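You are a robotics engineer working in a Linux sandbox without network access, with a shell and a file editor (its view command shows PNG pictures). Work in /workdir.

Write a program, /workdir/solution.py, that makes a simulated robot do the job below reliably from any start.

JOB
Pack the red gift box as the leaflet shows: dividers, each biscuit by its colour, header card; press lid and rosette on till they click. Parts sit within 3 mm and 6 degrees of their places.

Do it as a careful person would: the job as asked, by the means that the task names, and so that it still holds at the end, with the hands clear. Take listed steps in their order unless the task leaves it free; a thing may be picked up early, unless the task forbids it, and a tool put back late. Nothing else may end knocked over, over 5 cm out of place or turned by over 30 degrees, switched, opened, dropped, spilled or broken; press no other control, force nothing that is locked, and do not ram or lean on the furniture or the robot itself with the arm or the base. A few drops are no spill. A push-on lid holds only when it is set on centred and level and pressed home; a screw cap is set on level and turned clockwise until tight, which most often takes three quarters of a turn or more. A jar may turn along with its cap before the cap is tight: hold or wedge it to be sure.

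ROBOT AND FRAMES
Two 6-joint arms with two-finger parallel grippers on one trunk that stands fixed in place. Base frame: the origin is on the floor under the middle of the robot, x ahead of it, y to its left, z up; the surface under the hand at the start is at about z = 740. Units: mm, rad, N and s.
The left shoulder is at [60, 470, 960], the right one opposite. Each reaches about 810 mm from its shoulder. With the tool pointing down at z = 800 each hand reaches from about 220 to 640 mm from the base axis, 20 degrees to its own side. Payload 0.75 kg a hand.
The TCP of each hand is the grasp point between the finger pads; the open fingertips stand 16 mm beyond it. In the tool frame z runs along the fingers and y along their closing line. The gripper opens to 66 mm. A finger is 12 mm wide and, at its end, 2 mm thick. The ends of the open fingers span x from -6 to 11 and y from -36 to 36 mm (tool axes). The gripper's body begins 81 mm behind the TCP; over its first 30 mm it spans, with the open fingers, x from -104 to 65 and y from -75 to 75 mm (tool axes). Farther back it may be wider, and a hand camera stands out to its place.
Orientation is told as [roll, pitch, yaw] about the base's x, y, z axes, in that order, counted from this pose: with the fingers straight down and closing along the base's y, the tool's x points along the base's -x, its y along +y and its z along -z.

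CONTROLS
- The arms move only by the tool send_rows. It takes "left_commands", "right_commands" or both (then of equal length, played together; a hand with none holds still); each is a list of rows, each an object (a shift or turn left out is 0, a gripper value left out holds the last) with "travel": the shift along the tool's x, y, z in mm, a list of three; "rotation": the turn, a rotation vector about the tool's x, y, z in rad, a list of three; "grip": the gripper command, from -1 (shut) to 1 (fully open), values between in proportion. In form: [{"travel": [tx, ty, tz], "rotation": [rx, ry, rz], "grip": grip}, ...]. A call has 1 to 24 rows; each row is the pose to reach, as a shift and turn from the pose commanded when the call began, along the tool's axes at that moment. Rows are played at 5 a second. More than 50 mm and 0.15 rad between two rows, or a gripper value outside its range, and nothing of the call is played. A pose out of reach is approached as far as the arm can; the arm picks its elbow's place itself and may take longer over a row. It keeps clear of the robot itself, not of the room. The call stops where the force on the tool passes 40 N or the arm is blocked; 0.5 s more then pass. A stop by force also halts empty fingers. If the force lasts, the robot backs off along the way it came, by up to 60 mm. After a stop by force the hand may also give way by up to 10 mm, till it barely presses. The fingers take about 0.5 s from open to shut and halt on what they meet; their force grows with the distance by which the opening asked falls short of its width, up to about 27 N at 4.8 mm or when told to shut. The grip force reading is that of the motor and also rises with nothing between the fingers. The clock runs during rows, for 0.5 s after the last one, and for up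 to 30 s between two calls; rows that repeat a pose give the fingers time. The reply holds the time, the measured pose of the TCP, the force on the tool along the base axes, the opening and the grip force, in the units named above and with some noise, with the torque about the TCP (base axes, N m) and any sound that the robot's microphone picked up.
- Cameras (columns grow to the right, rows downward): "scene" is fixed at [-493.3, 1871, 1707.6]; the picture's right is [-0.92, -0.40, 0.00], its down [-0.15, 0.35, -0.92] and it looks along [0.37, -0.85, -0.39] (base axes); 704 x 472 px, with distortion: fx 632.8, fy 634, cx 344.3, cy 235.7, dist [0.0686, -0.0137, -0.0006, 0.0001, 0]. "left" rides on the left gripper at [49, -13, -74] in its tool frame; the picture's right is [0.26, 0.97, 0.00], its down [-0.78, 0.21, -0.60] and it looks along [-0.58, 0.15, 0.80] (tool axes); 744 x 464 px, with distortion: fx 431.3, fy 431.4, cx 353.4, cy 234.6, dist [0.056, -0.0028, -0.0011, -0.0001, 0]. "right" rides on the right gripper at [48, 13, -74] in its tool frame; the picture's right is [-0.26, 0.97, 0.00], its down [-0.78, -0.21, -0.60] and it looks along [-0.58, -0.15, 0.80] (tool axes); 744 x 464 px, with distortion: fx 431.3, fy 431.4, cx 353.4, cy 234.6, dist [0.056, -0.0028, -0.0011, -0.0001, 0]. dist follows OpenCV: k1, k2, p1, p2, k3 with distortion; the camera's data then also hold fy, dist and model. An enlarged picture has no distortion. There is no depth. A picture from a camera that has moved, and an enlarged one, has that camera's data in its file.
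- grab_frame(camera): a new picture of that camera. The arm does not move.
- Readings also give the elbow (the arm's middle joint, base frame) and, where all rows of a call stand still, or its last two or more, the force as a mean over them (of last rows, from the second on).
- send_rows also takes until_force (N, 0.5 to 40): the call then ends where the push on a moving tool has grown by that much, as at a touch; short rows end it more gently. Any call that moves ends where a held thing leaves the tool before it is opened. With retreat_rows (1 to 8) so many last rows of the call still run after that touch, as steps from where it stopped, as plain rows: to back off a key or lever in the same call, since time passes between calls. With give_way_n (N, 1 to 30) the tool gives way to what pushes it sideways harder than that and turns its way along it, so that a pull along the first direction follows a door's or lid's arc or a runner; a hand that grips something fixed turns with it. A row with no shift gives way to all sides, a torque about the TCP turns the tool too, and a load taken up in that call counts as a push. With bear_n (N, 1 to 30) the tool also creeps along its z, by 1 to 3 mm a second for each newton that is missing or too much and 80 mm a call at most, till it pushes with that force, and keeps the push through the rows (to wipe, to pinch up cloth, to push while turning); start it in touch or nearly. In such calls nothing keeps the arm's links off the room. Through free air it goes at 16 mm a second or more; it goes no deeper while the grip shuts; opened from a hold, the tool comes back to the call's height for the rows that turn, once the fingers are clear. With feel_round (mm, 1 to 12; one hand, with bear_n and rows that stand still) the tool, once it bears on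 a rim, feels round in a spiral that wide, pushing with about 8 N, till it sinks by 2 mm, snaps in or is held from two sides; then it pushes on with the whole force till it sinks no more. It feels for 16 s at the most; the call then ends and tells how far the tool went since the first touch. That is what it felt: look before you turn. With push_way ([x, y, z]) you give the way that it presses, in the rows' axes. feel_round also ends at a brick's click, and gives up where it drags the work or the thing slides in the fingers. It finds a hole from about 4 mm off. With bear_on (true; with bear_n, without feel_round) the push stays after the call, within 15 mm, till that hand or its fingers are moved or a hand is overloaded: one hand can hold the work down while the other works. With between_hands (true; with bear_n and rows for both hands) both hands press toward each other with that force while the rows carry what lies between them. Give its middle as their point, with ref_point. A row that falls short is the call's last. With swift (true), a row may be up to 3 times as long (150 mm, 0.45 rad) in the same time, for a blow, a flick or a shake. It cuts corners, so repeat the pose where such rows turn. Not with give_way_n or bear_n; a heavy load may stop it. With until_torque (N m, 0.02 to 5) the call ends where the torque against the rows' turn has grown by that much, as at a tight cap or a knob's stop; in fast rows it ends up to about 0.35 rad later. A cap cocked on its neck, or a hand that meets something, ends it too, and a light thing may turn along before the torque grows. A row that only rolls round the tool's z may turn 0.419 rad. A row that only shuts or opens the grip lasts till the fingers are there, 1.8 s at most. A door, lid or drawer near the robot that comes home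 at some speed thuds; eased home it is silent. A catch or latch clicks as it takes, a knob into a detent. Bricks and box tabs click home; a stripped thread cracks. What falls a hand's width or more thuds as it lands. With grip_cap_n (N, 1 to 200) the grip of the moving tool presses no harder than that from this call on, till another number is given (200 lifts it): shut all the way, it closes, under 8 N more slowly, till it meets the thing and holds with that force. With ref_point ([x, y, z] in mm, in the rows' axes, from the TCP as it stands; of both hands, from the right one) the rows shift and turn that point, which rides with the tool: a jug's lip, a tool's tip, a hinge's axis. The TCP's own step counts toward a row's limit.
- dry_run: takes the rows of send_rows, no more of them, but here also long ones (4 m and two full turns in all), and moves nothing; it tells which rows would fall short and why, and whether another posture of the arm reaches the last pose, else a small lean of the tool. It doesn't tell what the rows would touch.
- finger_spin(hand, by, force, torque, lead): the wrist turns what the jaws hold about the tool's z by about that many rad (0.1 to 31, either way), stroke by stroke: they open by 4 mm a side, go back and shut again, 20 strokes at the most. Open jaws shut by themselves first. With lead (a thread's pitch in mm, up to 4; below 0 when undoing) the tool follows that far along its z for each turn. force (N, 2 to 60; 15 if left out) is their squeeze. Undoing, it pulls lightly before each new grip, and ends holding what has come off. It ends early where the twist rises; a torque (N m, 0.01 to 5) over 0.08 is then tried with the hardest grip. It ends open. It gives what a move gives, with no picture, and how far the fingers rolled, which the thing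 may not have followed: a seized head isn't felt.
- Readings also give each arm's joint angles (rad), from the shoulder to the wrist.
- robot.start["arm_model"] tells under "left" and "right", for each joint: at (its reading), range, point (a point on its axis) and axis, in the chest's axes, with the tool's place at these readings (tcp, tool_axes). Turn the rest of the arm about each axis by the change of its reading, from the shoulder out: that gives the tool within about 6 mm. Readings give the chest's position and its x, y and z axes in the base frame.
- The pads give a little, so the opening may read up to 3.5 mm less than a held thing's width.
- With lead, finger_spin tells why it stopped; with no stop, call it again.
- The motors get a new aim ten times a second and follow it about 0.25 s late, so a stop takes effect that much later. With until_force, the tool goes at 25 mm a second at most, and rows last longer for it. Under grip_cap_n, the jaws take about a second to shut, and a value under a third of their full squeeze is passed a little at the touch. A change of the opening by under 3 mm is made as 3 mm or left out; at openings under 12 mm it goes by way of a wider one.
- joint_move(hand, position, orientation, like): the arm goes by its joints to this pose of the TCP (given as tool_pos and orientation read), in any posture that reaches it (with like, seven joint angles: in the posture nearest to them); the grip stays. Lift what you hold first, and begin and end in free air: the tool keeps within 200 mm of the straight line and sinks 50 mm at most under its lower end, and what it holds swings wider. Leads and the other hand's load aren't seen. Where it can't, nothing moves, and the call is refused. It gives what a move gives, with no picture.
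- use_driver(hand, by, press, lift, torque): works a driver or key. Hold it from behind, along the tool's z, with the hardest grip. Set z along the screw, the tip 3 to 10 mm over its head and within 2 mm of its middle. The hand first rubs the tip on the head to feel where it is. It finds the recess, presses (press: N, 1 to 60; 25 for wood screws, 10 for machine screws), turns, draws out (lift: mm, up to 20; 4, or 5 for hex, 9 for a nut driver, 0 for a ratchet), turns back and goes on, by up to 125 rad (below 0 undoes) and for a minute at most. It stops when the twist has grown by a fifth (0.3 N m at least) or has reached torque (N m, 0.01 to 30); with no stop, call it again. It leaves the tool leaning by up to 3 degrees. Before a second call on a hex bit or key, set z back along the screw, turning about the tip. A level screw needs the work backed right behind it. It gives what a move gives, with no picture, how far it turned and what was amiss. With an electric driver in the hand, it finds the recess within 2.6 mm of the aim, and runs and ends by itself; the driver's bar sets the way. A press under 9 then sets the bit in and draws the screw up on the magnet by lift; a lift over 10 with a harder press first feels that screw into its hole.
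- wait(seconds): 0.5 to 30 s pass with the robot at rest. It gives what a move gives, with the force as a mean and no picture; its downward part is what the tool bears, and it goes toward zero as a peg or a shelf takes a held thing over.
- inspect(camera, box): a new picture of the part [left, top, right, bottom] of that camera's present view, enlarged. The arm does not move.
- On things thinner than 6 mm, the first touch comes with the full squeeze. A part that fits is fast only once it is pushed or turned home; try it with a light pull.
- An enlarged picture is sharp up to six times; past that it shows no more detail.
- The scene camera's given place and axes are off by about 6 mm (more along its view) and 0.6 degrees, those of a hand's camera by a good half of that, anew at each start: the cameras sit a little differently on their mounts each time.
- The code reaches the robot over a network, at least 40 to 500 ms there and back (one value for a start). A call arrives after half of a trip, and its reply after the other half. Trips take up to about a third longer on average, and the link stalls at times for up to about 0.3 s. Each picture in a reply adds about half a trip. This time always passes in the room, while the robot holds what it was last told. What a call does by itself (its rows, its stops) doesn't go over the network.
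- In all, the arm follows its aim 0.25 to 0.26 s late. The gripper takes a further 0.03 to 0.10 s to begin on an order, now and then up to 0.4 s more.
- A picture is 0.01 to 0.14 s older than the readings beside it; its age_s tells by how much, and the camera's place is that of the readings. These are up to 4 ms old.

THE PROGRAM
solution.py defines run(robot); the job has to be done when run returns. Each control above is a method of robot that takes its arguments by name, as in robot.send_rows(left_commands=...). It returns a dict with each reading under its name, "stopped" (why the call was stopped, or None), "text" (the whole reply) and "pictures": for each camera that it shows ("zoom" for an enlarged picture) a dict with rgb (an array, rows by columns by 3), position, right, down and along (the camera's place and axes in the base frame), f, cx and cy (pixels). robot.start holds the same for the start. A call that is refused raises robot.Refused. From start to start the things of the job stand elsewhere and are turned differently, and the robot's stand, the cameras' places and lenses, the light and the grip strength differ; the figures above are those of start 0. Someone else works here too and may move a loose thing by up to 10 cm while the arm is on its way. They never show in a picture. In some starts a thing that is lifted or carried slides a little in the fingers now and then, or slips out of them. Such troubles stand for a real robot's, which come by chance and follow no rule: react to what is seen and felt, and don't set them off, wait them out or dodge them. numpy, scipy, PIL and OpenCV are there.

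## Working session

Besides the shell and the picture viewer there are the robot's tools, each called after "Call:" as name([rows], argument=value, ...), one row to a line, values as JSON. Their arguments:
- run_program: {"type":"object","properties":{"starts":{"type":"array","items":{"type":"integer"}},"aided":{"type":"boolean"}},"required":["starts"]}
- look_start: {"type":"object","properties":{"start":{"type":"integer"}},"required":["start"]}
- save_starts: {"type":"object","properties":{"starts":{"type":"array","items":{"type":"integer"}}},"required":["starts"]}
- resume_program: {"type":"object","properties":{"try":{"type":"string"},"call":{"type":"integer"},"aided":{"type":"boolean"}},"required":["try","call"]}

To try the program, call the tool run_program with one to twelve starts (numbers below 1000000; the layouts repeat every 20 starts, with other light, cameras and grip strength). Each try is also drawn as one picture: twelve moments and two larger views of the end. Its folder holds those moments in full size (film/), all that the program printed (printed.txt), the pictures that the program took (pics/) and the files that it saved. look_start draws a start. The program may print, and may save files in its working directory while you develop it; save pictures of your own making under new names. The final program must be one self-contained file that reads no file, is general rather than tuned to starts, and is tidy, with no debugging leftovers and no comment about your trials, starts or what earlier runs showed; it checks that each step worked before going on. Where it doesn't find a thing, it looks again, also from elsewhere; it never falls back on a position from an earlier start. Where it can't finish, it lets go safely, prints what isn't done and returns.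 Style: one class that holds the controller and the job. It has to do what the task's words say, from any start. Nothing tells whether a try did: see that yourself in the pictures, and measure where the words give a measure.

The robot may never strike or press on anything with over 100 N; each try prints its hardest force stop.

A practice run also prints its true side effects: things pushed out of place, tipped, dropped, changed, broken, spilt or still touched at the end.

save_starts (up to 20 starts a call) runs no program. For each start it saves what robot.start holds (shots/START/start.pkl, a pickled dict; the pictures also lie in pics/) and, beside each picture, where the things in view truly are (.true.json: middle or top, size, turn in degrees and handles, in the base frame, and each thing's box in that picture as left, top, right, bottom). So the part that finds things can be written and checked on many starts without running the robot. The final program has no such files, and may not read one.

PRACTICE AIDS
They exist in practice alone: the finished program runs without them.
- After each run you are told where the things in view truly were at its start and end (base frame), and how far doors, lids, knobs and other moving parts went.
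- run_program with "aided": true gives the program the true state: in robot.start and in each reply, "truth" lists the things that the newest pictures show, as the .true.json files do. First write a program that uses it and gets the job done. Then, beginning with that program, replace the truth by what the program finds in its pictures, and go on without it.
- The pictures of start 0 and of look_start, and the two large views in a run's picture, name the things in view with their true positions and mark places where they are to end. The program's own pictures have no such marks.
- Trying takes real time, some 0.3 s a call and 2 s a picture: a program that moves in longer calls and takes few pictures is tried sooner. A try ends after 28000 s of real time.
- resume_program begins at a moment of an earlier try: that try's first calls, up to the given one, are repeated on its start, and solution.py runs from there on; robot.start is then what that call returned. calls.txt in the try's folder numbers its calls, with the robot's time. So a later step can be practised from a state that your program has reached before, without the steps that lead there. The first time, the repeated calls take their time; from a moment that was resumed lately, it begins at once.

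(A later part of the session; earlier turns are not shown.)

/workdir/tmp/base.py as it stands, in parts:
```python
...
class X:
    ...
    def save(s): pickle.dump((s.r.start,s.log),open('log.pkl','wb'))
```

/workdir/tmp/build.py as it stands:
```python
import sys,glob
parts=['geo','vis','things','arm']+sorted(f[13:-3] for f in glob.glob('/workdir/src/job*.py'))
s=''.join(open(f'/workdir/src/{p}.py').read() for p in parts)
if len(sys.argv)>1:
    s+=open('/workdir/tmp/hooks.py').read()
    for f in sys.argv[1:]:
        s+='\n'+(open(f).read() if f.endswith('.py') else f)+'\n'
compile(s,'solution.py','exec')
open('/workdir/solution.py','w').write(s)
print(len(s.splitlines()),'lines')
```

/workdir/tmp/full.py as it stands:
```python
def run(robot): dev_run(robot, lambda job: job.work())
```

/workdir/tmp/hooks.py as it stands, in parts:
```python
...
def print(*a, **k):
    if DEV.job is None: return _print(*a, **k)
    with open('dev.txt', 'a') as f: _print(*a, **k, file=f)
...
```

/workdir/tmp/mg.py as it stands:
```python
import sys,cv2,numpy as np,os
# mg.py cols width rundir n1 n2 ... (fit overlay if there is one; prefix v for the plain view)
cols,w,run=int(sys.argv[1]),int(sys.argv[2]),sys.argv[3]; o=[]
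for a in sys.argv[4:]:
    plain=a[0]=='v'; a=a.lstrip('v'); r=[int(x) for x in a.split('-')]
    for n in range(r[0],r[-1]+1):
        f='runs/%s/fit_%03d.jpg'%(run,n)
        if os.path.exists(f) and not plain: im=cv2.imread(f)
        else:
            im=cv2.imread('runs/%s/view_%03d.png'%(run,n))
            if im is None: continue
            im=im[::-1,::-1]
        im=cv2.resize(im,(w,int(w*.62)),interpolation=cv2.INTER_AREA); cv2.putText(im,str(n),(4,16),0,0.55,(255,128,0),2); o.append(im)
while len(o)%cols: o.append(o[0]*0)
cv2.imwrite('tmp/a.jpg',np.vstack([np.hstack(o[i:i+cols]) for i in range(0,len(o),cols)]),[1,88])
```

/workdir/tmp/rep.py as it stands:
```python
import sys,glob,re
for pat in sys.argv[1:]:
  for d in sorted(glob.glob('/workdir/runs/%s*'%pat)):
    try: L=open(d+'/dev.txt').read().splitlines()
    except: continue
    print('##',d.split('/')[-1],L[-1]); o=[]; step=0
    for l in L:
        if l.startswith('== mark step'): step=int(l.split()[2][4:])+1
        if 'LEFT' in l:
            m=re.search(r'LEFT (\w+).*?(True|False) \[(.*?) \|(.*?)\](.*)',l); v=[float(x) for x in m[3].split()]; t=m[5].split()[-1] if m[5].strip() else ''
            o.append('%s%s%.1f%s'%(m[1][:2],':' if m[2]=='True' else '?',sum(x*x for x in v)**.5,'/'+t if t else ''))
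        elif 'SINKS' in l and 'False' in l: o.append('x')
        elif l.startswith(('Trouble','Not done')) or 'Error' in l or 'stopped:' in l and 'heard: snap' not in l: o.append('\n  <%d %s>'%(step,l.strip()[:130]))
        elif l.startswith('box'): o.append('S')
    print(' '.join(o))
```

```bash
cd /workdir; grep -v -E "slide True|settle|^long" runs/053_start44/dev.txt | cut -c1-700
```

```text
== mark surveyed call 348 t 0 view 0 cpu 1
PICK biscuit white left cost 3.1 at [276.74 328.77]  to [-169.6   101.79    8.  ] offset 0.0 tilt 0.00 call 353 view 2
   sight True v2 61/54 rest 0/0 s3 102% in box [-161.5 386.7 11.8 | -0.0 0.0 -30.2] 
PICK biscuit white right cost 2.2 at [271.57  43.93]  to [-48. -72.  12.] offset 0.0 tilt 0.00 call 368 view 3
   sight True v3 49/49 rest 48/53 s12 96% in box [-170.6 99.5 7.7 | -0.0 0.0 44.9] 
SLIP 8 1 1 45
Trouble: the biscuit is not between the fingers
   fit sight_box<examine v4 107/108 rest 0/0 s2 100%
   fit sight_box<examine v5 71/73 rest 0/0 s1 98%
   sight True v4 59/102 rest 536/562 s12 51% in box [-47.1 -71.6 12.0 | 0.0 0.0 0.0] 
   EXAM white True [0.9 0.4 -0.0 | 0.0 0.0 0.0] TRUE [1.6 0.9 0.0] 1.9
== mark step8 call 391 t 788 view 6 cpu 28
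PICK biscuit pink left cost 1.9 at [413.24 343.77]  to [-0. 72. 12.] offset 0.0 tilt 0.15 call 391 view 6
   sight True v6 56/52 rest 0/0 s2 106% in box [-28.1 401.6 12.1 | 0.0 -0.0 -15.1] 
SLIP 9 -44 -5 60
Trouble: the biscuit is not between the fingers
box [441.28 -57.06] leaflet [138.35  96.7 ] 0
[]
PICK biscuit pink left cost 1.9 at [304.98 132.63]  to [ 0. 72. 12.] offset 0.0 tilt 0.15 call 416 view 10
   sight True v10 60/63 rest 108/192 s4 91% in box [-134.9 187.8 12.1 | 0.0 0.0 -60.1] 
SLIP 9 -42 -70 60
Trouble: the biscuit is not between the fingers
box [441.31 -56.86] leaflet [138.32  96.51] 0
[{'name': 'iced biscuit', 'centre': [397.0, -47.0, 775.0], 'size': [37.0, 37.0, 16.0], 'yaw': -17.0, 'tilt': 41, 'foot_top_z': [753.0, 797.0]}]
  dev_run:2153
  body:2223
  carry_out:1971
 AttributeError("'NoneType' object has no attribute 'thing'")
calls 436 views 14 cpu 33
```

```bash
cd /workdir; python tmp/mg.py 2 1400 053_start44 v11 v12
```

```text
(no output)
```

View /workdir/tmp/a.jpg

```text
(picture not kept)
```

```bash
cd /workdir; python tmp/build.py tmp/full.py
```

```text
2217 lines
```

Call:
run_program(starts=[60,61,62,63,64,65,67,68,69,70,71,72], aided=true)

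```text
start 60: the program ran to its end; ended at 1501 s after 776 calls; force stops 0; side effects: none; picture: runs/054_start60/film.png
truly, at the start (base frame, mm): long divider middle [364.0, -300.0, 762.0], turned -90.0 degrees; long divider middle [396.0, -300.0, 762.0], turned -90.0 degrees; short divider middle [268.0, -300.0, 762.0], turned -90.0 degrees; short divider middle [300.0, -300.0, 762.0], turned -90.0 degrees; short divider middle [332.0, -300.0, 762.0], turned -90.0 degrees; iced biscuit middle [391.0, 292.0, 752.0], turned -143.0 degrees; iced biscuit middle [314.0, 166.0, 752.0], turned -48.0 degrees; iced biscuit middle [318.0, 232.0, 752.0], turned -31.0 degrees; iced biscuit middle [330.0, 367.0, 752.0], turned 30.0 degrees; iced biscuit middle [387.0, 227.0, 752.0], turned 22.0 degrees; iced biscuit middle [397.0, 358.0, 752.0], turned 159.0 degrees; iced biscuit middle [325.0, 298.0, 752.0], turned -50.0 degrees; iced biscuit middle [451.0, 221.0, 752.0], turned -97.0 degrees; iced biscuit middle [459.0, 285.0, 752.0], turned 123.0 degrees; iced biscuit middle [377.0, 158.0, 752.0], turned -117.0 degrees; iced biscuit middle [444.0, 152.0, 752.0], turned -125.0 degrees
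truly, at the end (base frame, mm): long divider middle [467.0, -55.0, 758.0], turned -90.0 degrees; long divider middle [419.0, -55.0, 758.0], turned -90.0 degrees; short divider middle [443.0, -103.0, 758.0], turned -180.0 degrees; short divider middle [443.0, -55.0, 758.0], turned -180.0 degrees; short divider middle [443.0, -7.0, 758.0], turned -180.0 degrees; iced biscuit middle [395.0, 17.0, 752.0], turned -157.0 degrees; iced biscuit middle [443.0, 16.0, 752.0], turned -48.0 degrees; iced biscuit middle [442.0, -31.0, 752.0], turned -30.0 degrees; iced biscuit middle [394.0, -127.0, 752.0], turned -14.0 degrees; iced biscuit middle [492.0, -127.0, 752.0], turned -8.0 degrees; iced biscuit middle [492.0, 17.0, 752.0], turned 129.0 degrees; iced biscuit middle [491.0, -30.0, 752.0], turned 56.0 degrees; iced biscuit middle [443.0, -127.0, 752.0], turned -127.0 degrees; iced biscuit middle [393.0, -79.0, 752.0], turned 92.0 degrees; iced biscuit middle [443.0, -79.0, 752.0], turned -132.0 degrees; iced biscuit middle [492.0, -79.0, 752.0], turned -139.0 degrees

start 61: the program ran to its end; ended at 1926 s after 972 calls; force stops 0; side effects: none; picture: runs/054_start61/film.png
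truly, at the start (base frame, mm): long divider middle [364.0, -350.0, 762.0], turned -90.0 degrees; long divider middle [396.0, -350.0, 762.0], turned -90.0 degrees; short divider middle [268.0, -350.0, 762.0], turned -90.0 degrees; short divider middle [300.0, -350.0, 762.0], turned -90.0 degrees; short divider middle [332.0, -350.0, 762.0], turned -90.0 degrees; iced biscuit middle [412.0, 250.0, 752.0], turned -120.0 degrees; iced biscuit middle [390.0, 104.0, 752.0], turned -25.0 degrees; iced biscuit middle [368.0, 166.0, 752.0], turned -8.0 degrees; iced biscuit middle [326.0, 295.0, 752.0], turned 54.0 degrees; iced biscuit middle [433.0, 189.0, 752.0], turned 45.0 degrees; iced biscuit middle [391.0, 313.0, 752.0], turned -178.0 degrees; iced biscuit middle [348.0, 229.0, 752.0], turned -27.0 degrees; iced biscuit middle [494.0, 208.0, 752.0], turned -73.0 degrees; iced biscuit middle [476.0, 270.0, 752.0], turned 146.0 degrees; iced biscuit middle [451.0, 121.0, 752.0], turned -94.0 degrees; iced biscuit middle [516.0, 142.0, 752.0], turned -102.0 degrees
truly, at the end (base frame, mm): long divider middle [466.0, -106.0, 758.0], turned -90.0 degrees; long divider middle [418.0, -106.0, 758.0], turned -90.0 degrees; short divider middle [442.0, -154.0, 758.0], turned -180.0 degrees; short divider middle [442.0, -58.0, 758.0], turned -180.0 degrees; short divider middle [442.0, -106.0, 758.0], turned -180.0 degrees; iced biscuit middle [393.0, -36.0, 752.0], turned -135.0 degrees; iced biscuit middle [393.0, -82.0, 752.0], turned -26.0 degrees; iced biscuit middle [491.0, -34.0, 752.0], turned 7.0 degrees; iced biscuit middle [394.0, -179.0, 752.0], turned -6.0 degrees; iced biscuit middle [442.0, -35.0, 752.0], turned 45.0 degrees; iced biscuit middle [394.0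, -131.0, 752.0], turned 126.0 degrees; iced biscuit middle [443.0, -130.0, 752.0], turned -72.0 degrees; iced biscuit middle [442.0, -178.0, 752.0], turned -149.0 degrees; iced biscuit middle [441.0, -83.0, 752.0], turned 124.0 degrees; iced biscuit middle [490.0, -82.0, 752.0], turned -123.0 degrees; iced biscuit middle [490.0, -130.0, 752.0], turned -132.0 degrees

start 62: the program ran to its end; ended at 1277 s after 704 calls; force stops 0; side effects: none; picture: runs/054_start62/film.png
truly, at the start (base frame, mm): long divider middle [364.0, -200.0, 762.0], turned -90.0 degrees; long divider middle [396.0, -200.0, 762.0], turned -90.0 degrees; short divider middle [268.0, -200.0, 762.0], turned -90.0 degrees; short divider middle [300.0, -200.0, 762.0], turned -90.0 degrees; short divider middle [332.0, -200.0, 762.0], turned -90.0 degrees; iced biscuit middle [372.0, 402.0, 752.0], turned -127.0 degrees; iced biscuit middle [331.0, 259.0, 752.0], turned -33.0 degrees; iced biscuit middle [318.0, 324.0, 752.0], turned -16.0 degrees; iced biscuit middle [294.0, 458.0, 752.0], turned 46.0 degrees; iced biscuit middle [386.0, 338.0, 752.0], turned 37.0 degrees; iced biscuit middle [360.0, 466.0, 752.0], turned 174.0 degrees; iced biscuit middle [307.0, 389.0, 752.0], turned -34.0 degrees; iced biscuit middle [449.0, 348.0, 752.0], turned -81.0 degrees; iced biscuit middle [439.0, 412.0, 752.0], turned 138.0 degrees; iced biscuit middle [394.0, 268.0, 752.0], turned -102.0 degrees; iced biscuit middle [461.0, 281.0, 752.0], turned -110.0 degrees
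truly, at the end (base frame, mm): long divider middle [417.0, 45.0, 758.0], turned -90.0 degrees; long divider middle [466.0, 45.0, 758.0], turned -90.0 degrees; short divider middle [442.0, -3.0, 758.0], turned 180.0 degrees; short divider middle [441.0, 93.0, 758.0], turned 0.0 degrees; short divider middle [441.0, 45.0, 758.0], turned 180.0 degrees; iced biscuit middle [394.0, 118.0, 752.0], turned -173.0 degrees; iced biscuit middle [394.0, 70.0, 752.0], turned -48.0 degrees; iced biscuit middle [393.0, 22.0, 752.0], turned -30.0 degrees; iced biscuit middle [491.0, 69.0, 752.0], turned 0.0 degrees; iced biscuit middle [442.0, 118.0, 752.0], turned 7.0 degrees; iced biscuit middle [442.0, 70.0, 752.0], turned 129.0 degrees; iced biscuit middle [442.0, 22.0, 752.0], turned -64.0 degrees; iced biscuit middle [490.0, 22.0, 752.0], turned -112.0 degrees; iced biscuit middle [490.0, 118.0, 752.0], turned 108.0 degrees; iced biscuit middle [393.0, -27.0, 752.0], turned -117.0 degrees; iced biscuit middle [442.0, -26.0, 752.0], turned -124.0 degrees

start 63: the program ran to its end; ended at 1569 s after 834 calls; force stops 0; side effects: none; picture: runs/054_start63/film.png
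truly, at the start (base frame, mm): long divider middle [364.0, -350.0, 762.0], turned -90.0 degrees; long divider middle [396.0, -350.0, 762.0], turned -90.0 degrees; short divider middle [268.0, -350.0, 762.0], turned -90.0 degrees; short divider middle [300.0, -350.0, 762.0], turned -90.0 degrees; short divider middle [332.0, -350.0, 762.0], turned -90.0 degrees; iced biscuit middle [381.0, 205.0, 752.0], turned -128.0 degrees; iced biscuit middle [339.0, 63.0, 752.0], turned -33.0 degrees; iced biscuit middle [326.0, 128.0, 752.0], turned -16.0 degrees; iced biscuit middle [303.0, 262.0, 752.0], turned 45.0 degrees; iced biscuit middle [394.0, 142.0, 752.0], turned 37.0 degrees; iced biscuit middle [369.0, 270.0, 752.0], turned 174.0 degrees; iced biscuit middle [316.0, 193.0, 752.0], turned -35.0 degrees; iced biscuit middle [457.0, 152.0, 752.0], turned -82.0 degrees; iced biscuit middle [448.0, 216.0, 752.0], turned 138.0 degrees; iced biscuit middle [403.0, 72.0, 752.0], turned -102.0 degrees; iced biscuit middle [469.0, 84.0, 752.0], turned -110.0 degrees
truly, at the end (base frame, mm): long divider middle [468.0, -106.0, 758.0], turned -90.0 degrees; long divider middle [419.0, -106.0, 758.0], turned -90.0 degrees; short divider middle [443.0, -154.0, 758.0], turned 180.0 degrees; short divider middle [443.0, -58.0, 758.0], turned -180.0 degrees; short divider middle [443.0, -106.0, 758.0], turned -180.0 degrees; iced biscuit middle [395.0, -34.0, 752.0], turned -127.0 degrees; iced biscuit middle [395.0, -82.0, 752.0], turned -48.0 degrees; iced biscuit middle [395.0, -130.0, 752.0], turned -30.0 degrees; iced biscuit middle [444.0, -130.0, 752.0], turned 16.0 degrees; iced biscuit middle [445.0, -35.0, 752.0], turned 37.0 degrees; iced biscuit middle [491.0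, -34.0, 752.0], turned 69.0 degrees; iced biscuit middle [492.0, -81.0, 752.0], turned -62.0 degrees; iced biscuit middle [444.0, -177.0, 752.0], turned -96.0 degrees; iced biscuit middle [442.0, -82.0, 752.0], turned 139.0 degrees; iced biscuit middle [395.0, -177.0, 752.0], turned -118.0 degrees; iced biscuit middle [492.0, -129.0, 752.0], turned -124.0 degrees

start 64: the program ran to its end; ended at 1499 s after 814 calls; force stops 0; side effects: none; picture: runs/054_start64/film.png
truly, at the start (base frame, mm): long divider middle [364.0, -300.0, 762.0], turned -90.0 degrees; long divider middle [396.0, -300.0, 762.0], turned -90.0 degrees; short divider middle [268.0, -300.0, 762.0], turned -90.0 degrees; short divider middle [300.0, -300.0, 762.0], turned -90.0 degrees; short divider middle [332.0, -300.0, 762.0], turned -90.0 degrees; iced biscuit middle [353.0, 272.0, 752.0], turned -130.0 degrees; iced biscuit middle [306.0, 132.0, 752.0], turned -35.0 degrees; iced biscuit middle [295.0, 197.0, 752.0], turned -18.0 degrees; iced biscuit middle [277.0, 332.0, 752.0], turned 43.0 degrees; iced biscuit middle [364.0, 208.0, 752.0], turned 35.0 degrees; iced biscuit middle [344.0, 337.0, 752.0], turned 172.0 degrees; iced biscuit middle [287.0, 263.0, 752.0], turned -37.0 degrees; iced biscuit middle [427.0, 215.0, 752.0], turned -84.0 degrees; iced biscuit middle [420.0, 280.0, 752.0], turned 136.0 degrees; iced biscuit middle [369.0, 138.0, 752.0], turned -105.0 degrees; iced biscuit middle [436.0, 147.0, 752.0], turned -112.0 degrees
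truly, at the end (base frame, mm): long divider middle [467.0, -54.0, 758.0], turned -90.0 degrees; long divider middle [419.0, -54.0, 758.0], turned -90.0 degrees; short divider middle [443.0, -103.0, 758.0], turned -180.0 degrees; short divider middle [443.0, -54.0, 758.0], turned -180.0 degrees; short divider middle [443.0, -7.0, 758.0], turned -180.0 degrees; iced biscuit middle [394.0, 17.0, 752.0], turned -145.0 degrees; iced biscuit middle [490.0, -127.0, 752.0], turned -50.0 degrees; iced biscuit middle [443.0, -30.0, 752.0], turned -32.0 degrees; iced biscuit middle [394.0, -127.0, 752.0], turned -60.0 degrees; iced biscuit middle [395.0, -32.0, 752.0], turned 35.0 degrees; iced biscuit middle [492.0, 17.0, 752.0], turned -174.0 degrees; iced biscuit middle [490.0, -29.0, 752.0], turned 69.0 degrees; iced biscuit middle [444.0, -126.0, 752.0], turned 172.0 degrees; iced biscuit middle [394.0, -78.0, 752.0], turned 121.0 degrees; iced biscuit middle [442.0, -79.0, 752.0], turned -119.0 degrees; iced biscuit middle [492.0, -79.0, 752.0], turned 157.0 degrees

start 65: the program ran to its end; ended at 1982 s after 843 calls; force stops 0; side effects: none; picture: runs/054_start65/film.png
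truly, at the start (base frame, mm): long divider middle [364.0, -350.0, 762.0], turned -90.0 degrees; long divider middle [396.0, -350.0, 762.0], turned -90.0 degrees; short divider middle [268.0, -350.0, 762.0], turned -90.0 degrees; short divider middle [300.0, -350.0, 762.0], turned -90.0 degrees; short divider middle [332.0, -350.0, 762.0], turned -90.0 degrees; iced biscuit middle [404.0, 256.0, 752.0], turned -142.0 degrees; iced biscuit middle [329.0, 129.0, 752.0], turned -47.0 degrees; iced biscuit middle [332.0, 194.0, 752.0], turned -30.0 degrees; iced biscuit middle [342.0, 330.0, 752.0], turned 31.0 degrees; iced biscuit middle [401.0, 191.0, 752.0], turned 23.0 degrees; iced biscuit middle [408.0, 322.0, 752.0], turned 160.0 degrees; iced biscuit middle [338.0, 260.0, 752.0], turned -49.0 degrees; iced biscuit middle [465.0, 186.0, 752.0], turned -96.0 degrees; iced biscuit middle [472.0, 250.0, 752.0], turned 124.0 degrees; iced biscuit middle [392.0, 121.0, 752.0], turned -116.0 degrees; iced biscuit middle [460.0, 117.0, 752.0], turned -124.0 degrees
truly, at the end (base frame, mm): long divider middle [468.0, -104.0, 758.0], turned -90.0 degrees; long divider middle [419.0, -104.0, 758.0], turned -90.0 degrees; short divider middle [443.0, -152.0, 758.0], turned -180.0 degrees; short divider middle [443.0, -56.0, 758.0], turned -180.0 degrees; short divider middle [443.0, -104.0, 758.0], turned -180.0 degrees; iced biscuit middle [396.0, -32.0, 752.0], turned -156.0 degrees; iced biscuit middle [395.0, -80.0, 752.0], turned -62.0 degrees; iced biscuit middle [491.0, -30.0, 752.0], turned -119.0 degrees; iced biscuit middle [395.0, -176.0, 752.0], turned -13.0 degrees; iced biscuit middle [492.0, -176.0, 752.0], turned 8.0 degrees; iced biscuit middle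 [394.0, -129.0, 752.0], turned 116.0 degrees; iced biscuit middle [490.0, -80.0, 752.0], turned -63.0 degrees; iced biscuit middle [443.0, -176.0, 752.0], turned -141.0 degrees; iced biscuit middle [442.0, -81.0, 752.0], turned 93.0 degrees; iced biscuit middle [443.0, -130.0, 752.0], turned 139.0 degrees; iced biscuit middle [491.0, -128.0, 752.0], turned -123.0 degrees

start 67: the program ran to its end; ended at 1372 s after 745 calls; force stops 0; side effects: none; picture: runs/054_start67/film.png
truly, at the start (base frame, mm): long divider middle [414.0, -250.0, 762.0], turned -90.0 degrees; long divider middle [446.0, -250.0, 762.0], turned -90.0 degrees; short divider middle [318.0, -250.0, 762.0], turned -90.0 degrees; short divider middle [350.0, -250.0, 762.0], turned -90.0 degrees; short divider middle [382.0, -250.0, 762.0], turned -90.0 degrees; iced biscuit middle [501.0, 345.0, 752.0], turned -136.0 degrees; iced biscuit middle [440.0, 210.0, 752.0], turned -41.0 degrees; iced biscuit middle [436.0, 276.0, 752.0], turned -24.0 degrees; iced biscuit middle [431.0, 412.0, 752.0], turned 38.0 degrees; iced biscuit middle [506.0, 280.0, 752.0], turned 29.0 degrees; iced biscuit middle [498.0, 411.0, 752.0], turned 166.0 degrees; iced biscuit middle [435.0, 342.0, 752.0], turned -43.0 degrees; iced biscuit middle [569.0, 281.0, 752.0], turned -89.0 degrees; iced biscuit middle [569.0, 346.0, 752.0], turned 130.0 degrees; iced biscuit middle [504.0, 210.0, 752.0], turned -110.0 degrees; iced biscuit middle [572.0, 213.0, 752.0], turned -118.0 degrees
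truly, at the end (base frame, mm): long divider middle [467.0, -5.0, 758.0], turned -90.0 degrees; long divider middle [515.0, -5.0, 758.0], turned -90.0 degrees; short divider middle [492.0, 42.0, 758.0], turned -180.0 degrees; short divider middle [491.0, -54.0, 758.0], turned -180.0 degrees; short divider middle [491.0, -5.0, 758.0], turned -180.0 degrees; iced biscuit middle [444.0, 65.0, 752.0], turned -165.0 degrees; iced biscuit middle [443.0, 18.0, 752.0], turned -56.0 degrees; iced biscuit middle [442.0, -30.0, 752.0], turned -38.0 degrees; iced biscuit middle [539.0, 18.0, 752.0], turned 98.0 degrees; iced biscuit middle [492.0, 65.0, 752.0], turned 15.0 degrees; iced biscuit middle [491.0, 18.0, 752.0], turned 137.0 degrees; iced biscuit middle [490.0, -30.0, 752.0], turned 32.0 degrees; iced biscuit middle [540.0, -29.0, 752.0], turned -179.0 degrees; iced biscuit middle [539.0, 66.0, 752.0], turned 101.0 degrees; iced biscuit middle [443.0, -78.0, 752.0], turned -122.0 degrees; iced biscuit middle [492.0, -78.0, 752.0], turned -148.0 degrees

start 68: the program ran to its end; ended at 1886 s after 824 calls; force stops 1, the hardest at 40 N; side effects: none; picture: runs/054_start68/film.png
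truly, at the start (base frame, mm): long divider middle [414.0, -250.0, 762.0], turned -90.0 degrees; long divider middle [446.0, -250.0, 762.0], turned -90.0 degrees; short divider middle [318.0, -250.0, 762.0], turned -90.0 degrees; short divider middle [350.0, -250.0, 762.0], turned -90.0 degrees; short divider middle [382.0, -250.0, 762.0], turned -90.0 degrees; iced biscuit middle [432.0, 318.0, 752.0], turned -150.0 degrees; iced biscuit middle [339.0, 203.0, 752.0], turned -55.0 degrees; iced biscuit middle [352.0, 267.0, 752.0], turned -38.0 degrees; iced biscuit middle [382.0, 400.0, 752.0], turned 23.0 degrees; iced biscuit middle [420.0, 254.0, 752.0], turned 15.0 degrees; iced biscuit middle [446.0, 382.0, 752.0], turned 151.0 degrees; iced biscuit middle [367.0, 332.0, 752.0], turned -57.0 degrees; iced biscuit middle [482.0, 239.0, 752.0], turned -104.0 degrees; iced biscuit middle [498.0, 301.0, 752.0], turned 115.0 degrees; iced biscuit middle [401.0, 186.0, 752.0], turned -125.0 degrees; iced biscuit middle [467.0, 172.0, 752.0], turned -133.0 degrees
truly, at the end (base frame, mm): long divider middle [468.0, -6.0, 758.0], turned -90.0 degrees; long divider middle [517.0, -6.0, 758.0], turned -90.0 degrees; short divider middle [492.0, 42.0, 758.0], turned 180.0 degrees; short divider middle [492.0, -6.0, 758.0], turned 180.0 degrees; short divider middle [493.0, -54.0, 758.0], turned -180.0 degrees; iced biscuit middle [445.0, 66.0, 752.0], turned -166.0 degrees; iced biscuit middle [444.0, 17.0, 752.0], turned -56.0 degrees; iced biscuit middle [541.0, 68.0, 752.0], turned -68.0 degrees; iced biscuit middle [540.0, 18.0, 752.0], turned 92.0 degrees; iced biscuit middle [493.0, 65.0, 752.0], turned 0.0 degrees; iced biscuit middle [445.0, -31.0,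 752.0], turned 121.0 degrees; iced biscuit middle [492.0, -30.0, 752.0], turned 32.0 degrees; iced biscuit middle [542.0, -29.0, 752.0], turned -135.0 degrees; iced biscuit middle [493.0, 18.0, 752.0], turned 101.0 degrees; iced biscuit middle [444.0, -78.0, 752.0], turned -110.0 degrees; iced biscuit middle [494.0, -77.0, 752.0], turned -160.0 degrees

start 69: the program ran to its end; ended at 1604 s after 841 calls; force stops 0; side effects: none; picture: runs/054_start69/film.png
truly, at the start (base frame, mm): long divider middle [364.0, -300.0, 762.0], turned -90.0 degrees; long divider middle [396.0, -300.0, 762.0], turned -90.0 degrees; short divider middle [268.0, -300.0, 762.0], turned -90.0 degrees; short divider middle [300.0, -300.0, 762.0], turned -90.0 degrees; short divider middle [332.0, -300.0, 762.0], turned -90.0 degrees; iced biscuit middle [391.0, 292.0, 752.0], turned -152.0 degrees; iced biscuit middle [309.0, 243.0, 752.0], turned -40.0 degrees; iced biscuit middle [342.0, 375.0, 752.0], turned 21.0 degrees; iced biscuit middle [377.0, 228.0, 752.0], turned 13.0 degrees; iced biscuit middle [406.0, 356.0, 752.0], turned 150.0 degrees; iced biscuit middle [326.0, 307.0, 752.0], turned -59.0 degrees; iced biscuit middle [438.0, 211.0, 752.0], turned -106.0 degrees; iced biscuit middle [456.0, 273.0, 752.0], turned 114.0 degrees; iced biscuit middle [355.0, 161.0, 752.0], turned -126.0 degrees; iced biscuit middle [421.0, 145.0, 752.0], turned -134.0 degrees; iced biscuit middle [473.0, 338.0, 752.0], turned -91.0 degrees
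truly, at the end (base frame, mm): long divider middle [466.0, -56.0, 758.0], turned -90.0 degrees; long divider middle [417.0, -56.0, 758.0], turned -90.0 degrees; short divider middle [442.0, -105.0, 758.0], turned 180.0 degrees; short divider middle [441.0, -56.0, 758.0], turned 180.0 degrees; short divider middle [441.0, -8.0, 758.0], turned -180.0 degrees; iced biscuit middle [393.0, 14.0, 752.0], turned -167.0 degrees; iced biscuit middle [441.0, 16.0, 752.0], turned -42.0 degrees; iced biscuit middle [491.0, 15.0, 752.0], turned -10.0 degrees; iced biscuit middle [489.0, -32.0, 752.0], turned 112.0 degrees; iced biscuit middle [393.0, -33.0, 752.0], turned 13.0 degrees; iced biscuit middle [441.0, -32.0, 752.0], turned 136.0 degrees; iced biscuit middle [392.0, -130.0, 752.0], turned -150.0 degrees; iced biscuit middle [442.0, -129.0, 752.0], turned 150.0 degrees; iced biscuit middle [393.0, -81.0, 752.0], turned 99.0 degrees; iced biscuit middle [441.0, -81.0, 752.0], turned -54.0 degrees; iced biscuit middle [491.0, -80.0, 752.0], turned 150.0 degrees

start 70: the program ran to its end; ended at 1723 s after 914 calls; force stops 0; side effects: none; picture: runs/054_start70/film.png
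truly, at the start (base frame, mm): long divider middle [364.0, -400.0, 762.0], turned -90.0 degrees; long divider middle [396.0, -400.0, 762.0], turned -90.0 degrees; short divider middle [268.0, -400.0, 762.0], turned -90.0 degrees; short divider middle [300.0, -400.0, 762.0], turned -90.0 degrees; short divider middle [332.0, -400.0, 762.0], turned -90.0 degrees; iced biscuit middle [420.0, 199.0, 752.0], turned -127.0 degrees; iced biscuit middle [380.0, 56.0, 752.0], turned -32.0 degrees; iced biscuit middle [366.0, 120.0, 752.0], turned -15.0 degrees; iced biscuit middle [341.0, 254.0, 752.0], turned 46.0 degrees; iced biscuit middle [434.0, 135.0, 752.0], turned 38.0 degrees; iced biscuit middle [407.0, 263.0, 752.0], turned 175.0 degrees; iced biscuit middle [355.0, 185.0, 752.0], turned -34.0 degrees; iced biscuit middle [497.0, 146.0, 752.0], turned -81.0 degrees; iced biscuit middle [487.0, 210.0, 752.0], turned 139.0 degrees; iced biscuit middle [443.0, 65.0, 752.0], turned -101.0 degrees; iced biscuit middle [510.0, 78.0, 752.0], turned -109.0 degrees
truly, at the end (base frame, mm): long divider middle [419.0, -155.0, 758.0], turned -90.0 degrees; long divider middle [467.0, -155.0, 758.0], turned -90.0 degrees; short divider middle [442.0, -203.0, 758.0], turned 180.0 degrees; short divider middle [443.0, -106.0, 758.0], turned 180.0 degrees; short divider middle [443.0, -154.0, 758.0], turned 180.0 degrees; iced biscuit middle [443.0, -226.0, 752.0], turned -160.0 degrees; iced biscuit middle [394.0, -131.0, 752.0], turned -47.0 degrees; iced biscuit middle [394.0, -178.0, 752.0], turned -29.0 degrees; iced biscuit middle [443.0, -179.0, 752.0], turned 16.0 degrees; iced biscuit middle [444.0, -84.0, 752.0], turned 37.0 degrees; iced biscuit middle [443.0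, -130.0, 752.0], turned 143.0 degrees; iced biscuit middle [490.0, -130.0, 752.0], turned -64.0 degrees; iced biscuit middle [395.0, -82.0, 752.0], turned -95.0 degrees; iced biscuit middle [493.0, -81.0, 752.0], turned 90.0 degrees; iced biscuit middle [395.0, -228.0, 752.0], turned -117.0 degrees; iced biscuit middle [491.0, -179.0, 752.0], turned -145.0 degrees

start 71: the program ran to its end; ended at 1682 s after 785 calls; force stops 0; side effects: none; picture: runs/054_start71/film.png
truly, at the start (base frame, mm): long divider middle [364.0, -300.0, 762.0], turned -90.0 degrees; long divider middle [396.0, -300.0, 762.0], turned -90.0 degrees; short divider middle [268.0, -300.0, 762.0], turned -90.0 degrees; short divider middle [300.0, -300.0, 762.0], turned -90.0 degrees; short divider middle [332.0, -300.0, 762.0], turned -90.0 degrees; iced biscuit middle [460.0, 257.0, 752.0], turned -139.0 degrees; iced biscuit middle [390.0, 126.0, 752.0], turned -44.0 degrees; iced biscuit middle [390.0, 192.0, 752.0], turned -27.0 degrees; iced biscuit middle [394.0, 328.0, 752.0], turned 34.0 degrees; iced biscuit middle [460.0, 192.0, 752.0], turned 26.0 degrees; iced biscuit middle [461.0, 323.0, 752.0], turned 163.0 degrees; iced biscuit middle [393.0, 258.0, 752.0], turned -46.0 degrees; iced biscuit middle [523.0, 189.0, 752.0], turned -93.0 degrees; iced biscuit middle [527.0, 253.0, 752.0], turned 126.0 degrees; iced biscuit middle [454.0, 122.0, 752.0], turned -114.0 degrees; iced biscuit middle [521.0, 120.0, 752.0], turned -122.0 degrees
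truly, at the end (base frame, mm): long divider middle [466.0, -56.0, 758.0], turned -90.0 degrees; long divider middle [418.0, -56.0, 758.0], turned -90.0 degrees; short divider middle [442.0, -104.0, 758.0], turned -180.0 degrees; short divider middle [442.0, -56.0, 758.0], turned -180.0 degrees; short divider middle [442.0, -8.0, 758.0], turned -180.0 degrees; iced biscuit middle [395.0, 15.0, 752.0], turned -153.0 degrees; iced biscuit middle [393.0, -32.0, 752.0], turned -44.0 degrees; iced biscuit middle [442.0, -32.0, 752.0], turned -28.0 degrees; iced biscuit middle [393.0, -129.0, 752.0], turned 3.0 degrees; iced biscuit middle [442.0, 17.0, 752.0], turned 10.0 degrees; iced biscuit middle [489.0, 16.0, 752.0], turned 132.0 degrees; iced biscuit middle [491.0, -33.0, 752.0], turned -151.0 degrees; iced biscuit middle [442.0, -128.0, 752.0], turned -108.0 degrees; iced biscuit middle [392.0, -81.0, 752.0], turned 111.0 degrees; iced biscuit middle [442.0, -79.0, 752.0], turned -115.0 degrees; iced biscuit middle [490.0, -80.0, 752.0], turned -121.0 degrees

start 72: the program ran to its end; ended at 2146 s after 874 calls; force stops 0; side effects: none; picture: runs/054_start72/film.png
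truly, at the start (base frame, mm): long divider middle [414.0, -400.0, 762.0], turned -90.0 degrees; long divider middle [446.0, -400.0, 762.0], turned -90.0 degrees; short divider middle [318.0, -400.0, 762.0], turned -90.0 degrees; short divider middle [350.0, -400.0, 762.0], turned -90.0 degrees; short divider middle [382.0, -400.0, 762.0], turned -90.0 degrees; iced biscuit middle [479.0, 212.0, 752.0], turned -153.0 degrees; iced biscuit middle [380.0, 102.0, 752.0], turned -58.0 degrees; iced biscuit middle [396.0, 165.0, 752.0], turned -41.0 degrees; iced biscuit middle [433.0, 297.0, 752.0], turned 20.0 degrees; iced biscuit middle [464.0, 149.0, 752.0], turned 12.0 degrees; iced biscuit middle [496.0, 275.0, 752.0], turned 148.0 degrees; iced biscuit middle [415.0, 229.0, 752.0], turned -60.0 degrees; iced biscuit middle [525.0, 130.0, 752.0], turned -107.0 degrees; iced biscuit middle [544.0, 192.0, 752.0], turned 112.0 degrees; iced biscuit middle [441.0, 82.0, 752.0], turned -128.0 degrees; iced biscuit middle [506.0, 64.0, 752.0], turned -136.0 degrees
truly, at the end (base frame, mm): long divider middle [468.0, -155.0, 758.0], turned -90.0 degrees; long divider middle [516.0, -155.0, 758.0], turned -90.0 degrees; short divider middle [492.0, -106.0, 758.0], turned -180.0 degrees; short divider middle [492.0, -155.0, 758.0], turned -180.0 degrees; short divider middle [492.0, -203.0, 758.0], turned -180.0 degrees; iced biscuit middle [444.0, -83.0, 752.0], turned -168.0 degrees; iced biscuit middle [444.0, -131.0, 752.0], turned -74.0 degrees; iced biscuit middle [443.0, -179.0, 752.0], turned -71.0 degrees; iced biscuit middle [492.0, -179.0, 752.0], turned -10.0 degrees; iced biscuit middle [491.0, -82.0, 752.0], turned -19.0 degrees; iced biscuit middle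 [492.0, -131.0, 752.0], turned 118.0 degrees; iced biscuit middle [541.0, -131.0, 752.0], turned -106.0 degrees; iced biscuit middle [492.0, -227.0, 752.0], turned -137.0 degrees; iced biscuit middle [540.0, -83.0, 752.0], turned 67.0 degrees; iced biscuit middle [443.0, -227.0, 752.0], turned -143.0 degrees; iced biscuit middle [540.0, -179.0, 752.0], turned -136.0 degrees
```

```bash
cd /workdir; python tmp/rep.py 054 | cut -c1-330; python tmp/fin.py 054 | cut -c1-100
```

```text
## 054_start60 calls 776 views 237 cpu 158
S lo:0.1 lo:0.2 sh:0.9/0.0 sh:0.1/0.3 sh:0.5/0.4 br:0.4/0.4 pi:1.4/48.0 gr:1.4/1.5 wh:2.6/0.3 pi:1.3/1.6 gr:0.1/1.0 wh:0.5/0.4 br:0.6/0.6 gr:0.8/0.7 wh:0.0/1.1 br:0.6/0.5 pi:0.1/0.7 ca:1.6 li:0.9 x ro:0.9 ro:1.3
## 054_start61 calls 972 views 257 cpu 224
S S lo:0.2 lo:0.6 sh:1.2/0.2 sh:1.9/0.0 sh:0.2/0.7 br:1.5/1.5 pi:0.3/0.8 gr:0.4/0.8 wh:2.1/0.9 pi:0.5/0.4 gr:1.5/1.7 wh:3.1/0.8 br:1.7/0.5 gr:1.5/1.3 wh:5.2/0.7 br:1.5/1.1 pi:1.2/48.2 ca:0.3 li:0.9 ro:1.0 ro:0.4
## 054_start62 calls 704 views 229 cpu 98
S lo:0.2 lo:1.3 sh:0.7/0.0 sh:1.7/0.8 sh:1.0/0.8 br:0.3/1.0 pi:0.4/1.0 gr:0.1/1.2 wh:3.6/0.6 pi:0.1/1.1 gr:0.2/0.6 wh:2.4/0.4 br:0.8/1.1 gr:0.1/1.6 wh:3.6/0.9 br:1.5/0.3 pi:0.9/48.4 ca:2.3 li:1.0 x ro:0.5 ro:2.9
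## 054_start63 calls 834 views 252 cpu 144
S S lo:0.1 lo:0.5 sh:2.3/0.4 sh:0.7/0.3 sh:1.0/0.3 br:0.8/0.2 pi:0.6/0.8 gr:0.7/0.2 wh:0.6/1.1 pi:1.9/2.6 gr:1.6/0.9 wh:2.1/0.2 br:1.6/0.8 gr:0.8/0.8 wh:1.0/1.3 br:0.4/0.3 pi:0.8/47.8 ca:1.7 
  <18 Trouble: the lid is not where it was> S li:0.6 ro:1.3 ro:1.3
## 054_start64 calls 814 views 230 cpu 142
S lo:0.4 lo:0.6 sh:1.3/0.0 sh:1.8/0.5 sh:1.0/0.4 br:1.4/0.4 pi:1.3/1.6 gr:0.4/0.9 wh:1.1/0.8 pi:0.2/47.7 gr:1.3/1.3 wh:0.8/0.4 br:1.1/1.7 gr:0.9/1.4 wh:1.4/1.0 br:1.0/1.1 pi:1.0/0.8 ca:1.1 li:0.9 ro:1.5 ro:3.2
## 054_start65 calls 843 views 253 cpu 199
S S lo:0.1 lo:1.1 sh:2.3/0.7 sh:1.8/0.3 sh:0.8/0.4 br:0.4/1.3 pi:1.0/1.1 gr:1.1/0.2 wh:2.1/0.8 pi:1.1/46.8 gr:1.1/0.1 wh:0.9/1.3 br:1.4/0.3 gr:0.5/3.1 wh:4.4/0.8 br:1.2/0.4 pi:1.2/1.9 ca:0.9 li:0.8 ro:2.2 ro:0.7
## 054_start67 calls 745 views 225 cpu 97
S lo:0.2 lo:0.1 sh:1.6/0.3 sh:2.5/0.9 sh:0.2/0.6 br:1.2/1.2 pi:2.4/1.3 gr:0.3/0.4 wh:0.7/0.6 pi:0.7/1.6 gr:0.3/1.0 wh:1.5/1.4 br:2.0/0.4 gr:0.9/1.1 wh:0.2/0.4 br:0.6/0.8 pi:0.9/46.7 ca:0.3 li:3.2 ro:1.5 ro:2.8
## 054_start68 calls 824 views 253 cpu 157
S S lo:0.1 lo:0.4 x sh:0.5/0.4 sh:2.8/0.5 sh:1.2/1.1 br:0.4/0.6 pi:1.4/1.6 gr:0.6/1.0 wh:1.1/1.3 pi:1.1/1.3 gr:0.7/0.3 wh:0.7/0.8 br:2.2/2.9 gr:1.0/2.1 wh:0.5/1.4 br:1.8/1.7 pi:0.5/45.9 ca:0.7 li:1.0 ro:2.0 ro:3.8
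## 054_start69 calls 841 views 241 cpu 156
S lo:1.1 lo:2.2 sh:0.8/0.0 sh:0.7/0.5 sh:0.2/0.6 br:1.3/1.4 pi:2.4/2.6 gr:0.1/1.1 wh:2.4/1.9 pi:0.6/0.1 gr:0.6/0.1 wh:1.0/1.0 br:0.7/0.5 gr:1.0/1.6 wh:0.5/1.2 br:1.1/1.7 pi:1.1/1.7 ca:1.4 li:0.5 x ro:1.2 ro:1.3
## 054_start70 calls 914 views 256 cpu 196
S S lo:0.3 lo:0.6 sh:0.4/1.0 sh:0.1/0.0 sh:0.9/0.1 br:1.2/1.1 pi:0.3/0.1 gr:0.9/1.6 wh:0.6/1.1 pi:1.1/1.5 gr:0.5/0.2 wh:3.1/0.2 br:1.7/1.5 gr:1.2/0.9 wh:2.9/1.4 br:0.8/1.1 pi:0.4/47.0 ca:1.8 li:1.1 ro:1.5 ro:1.2
## 054_start71 calls 785 views 230 cpu 146
S lo:0.2 lo:0.4 sh:1.4/0.1 sh:1.7/0.0 sh:1.0/0.7 br:1.0/1.4 pi:1.0/0.7 gr:2.0/1.6 wh:1.1/0.7 pi:2.1/2.4 gr:0.5/0.5 wh:1.5/1.7 br:0.3/0.8 gr:1.3/1.4 wh:0.3/0.5 br:0.7/0.5 pi:0.7/47.3 ca:1.8 li:0.4 ro:2.0 ro:1.2
## 054_start72 calls 874 views 255 cpu 218
S S lo:0.1 lo:0.3 sh:1.2/0.2 sh:1.0/0.2 sh:1.6/0.1 br:1.2/0.7 pi:1.0/1.1 gr:0.6/0.3 wh:0.8/0.5 pi:1.4/2.0 gr:0.3/0.3 wh:2.6/0.5 br:0.6/0.1 gr:1.4/1.1 wh:0.6/0.4 br:0.8/0.5 pi:0.6/48.2 ca:0.7 li:1.0 ro:1.7 ro:0.4
runs/054_start60 11 [2.2 1.4 1.4 1.1] div 0.3 strokes 0
runs/054_start61 11 [2.5 1.5 1.2 1.2] div 0.2 strokes 1
runs/054_start62 11 [1.5 1.4 1.3 1.2] div 0.8 strokes 0
runs/054_start63 11 [2.4 1.4 1.2 1.1] div 0.8 strokes 1
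runs/054_start64 11 [1.6 1.6 1.5 1.4] div 0.6 strokes 0
runs/054_start65 11 [2.  2.  1.6 1.6] div 0.8 strokes 0
runs/054_start67 11 [2.1 1.8 1.5 1.4] div 1.2 strokes 1
runs/054_start68 11 [2.4 2.4 2.3 1.6] div 1.0 strokes 0
runs/054_start69 11 [2.3 2.1 1.7 1.5] div 0.8 strokes 2
runs/054_start70 11 [2.6 1.7 1.6 1.2] div 0.6 strokes 2
runs/054_start71 11 [2.2 1.4 1.4 1.4] div 0.1 strokes 2
runs/054_start72 11 [1.7 1.  0.8 0.7] div 0.8 strokes 0
132 rms [0.85 0.82] mean [ 0.   -0.12] [(1.5, 27), (2, 13), (2.5, 1), (3, 0)]
{'name': 'long divider', 'centre': [468.0, -155.0, 758.0], 'size': [190.0, 2.0, 28.0], 'yaw': -90.0,
```

```bash
cd /workdir; for s in 60 62 64 67 68 69; do echo $s; grep -E "LEFT (rosette|lid|card)|SINKS.*False|heard|passed its" runs/054_start$s/dev.txt | cut -c1-60,130-210; done; python - <<'E'
from PIL import Image
im=Image.open('runs/054_start68/film.png'); print(im.size)
w,h=im.size
im.crop((0,int(h*0.55),w,h)).save('tmp/a.png')
E
```

```text
60
   LEFT card True [0.5 -0.9 -1.2 | 0.4 0.3 -0.0] 
   call 712 send_rows stopped: None | right joints allow a t
   LEFT lid True [0.5 0.4 -0.7 | -0.0 0.1 -0.1] 
   SINKS 8 False height 14.2
   LEFT rosette True [0.3 0.5 0.7 | 1.7 0.5 -0.0] 
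   call 769 send_rows stopped: None | right joints allow a t
   LEFT rosette True [0.4 1.1 0.6 | 1.2 0.2 -0.0] 
62
   LEFT card True [2.1 0.6 -0.6 | 0.0 3.1 -0.2] 
   call 636 send_rows stopped: None | right joints allow a t
   LEFT lid True [0.3 0.3 -0.9 | 0.0 -0.2 0.2] 
   SINKS 8 False height 7.5
   LEFT rosette True [-0.0 0.5 -0.1 | -1.2 -0.8 -0.0] 
   call 697 send_rows stopped: None | left joints allow a tu
   LEFT rosette True [0.5 -0.1 2.9 | 0.9 0.4 -0.0] 
64
   LEFT card True [0.2 -1.0 -0.5 | -0.1 0.3 0.0] 
   call 763 send_rows stopped: None | right joints allow a t
   LEFT lid True [0.5 -0.2 -0.7 | 0.2 0.1 0.2] 
   LEFT rosette True [0.5 1.1 0.9 | 1.4 -1.3 -0.0] 
   call 807 send_rows stopped: None | right joints allow a t
   LEFT rosette True [0.5 -0.0 3.2 | 0.4 0.1 0.0] 
67
   LEFT card True [-0.0 0.3 0.0 | 0.3 0.2 -0.1] 
   call 690 send_rows stopped: None | right joints allow a t
   LEFT lid True [1.4 -2.2 -1.8 | -0.1 -0.2 -0.0] 
   LEFT rosette True [0.8 0.2 1.3 | 1.6 -0.4 0.0] 
   call 739 send_rows stopped: None | left joints allow a tu
   LEFT rosette True [0.1 -0.7 2.7 | 0.1 -0.7 -0.0] 
68
   SINKS 9 False height 14.9
   LEFT card True [-0.5 0.0 0.5 | -0.3 0.4 -0.1] 
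   call 773 send_rows stopped: stopped in row 5 (right hand)om after the stop); the commanded pose is now the measured one | right joints all
   LEFT lid True [0.6 0.5 -0.6 | -0.1 0.0 -0.2] 
   LEFT rosette True [0.2 0.7 1.9 | 0.8 -0.7 -0.0] 
   call 817 send_rows stopped: None | right joints allow a t1, the hardest at 40 N
   LEFT rosette True [0.1 -0.3 3.8 | -0.5 -0.2 0.0] 
69
   LEFT card True [0.5 -1.0 -0.9 | 0.1 0.3 0.3] 
   call 772 send_rows stopped: None | right joints allow a t
   LEFT lid True [-0.1 -0.1 -0.5 | 0.1 -0.0 -0.1] 
   SINKS 8 False height 9.2
   LEFT rosette True [-0.3 0.6 1.0 | 2.0 0.4 0.0] 
   call 834 send_rows stopped: None | right joints allow a t
   LEFT rosette True [-0.1 0.6 1.1 | 0.1 -0.8 -0.0] 
(1280, 1000)
```

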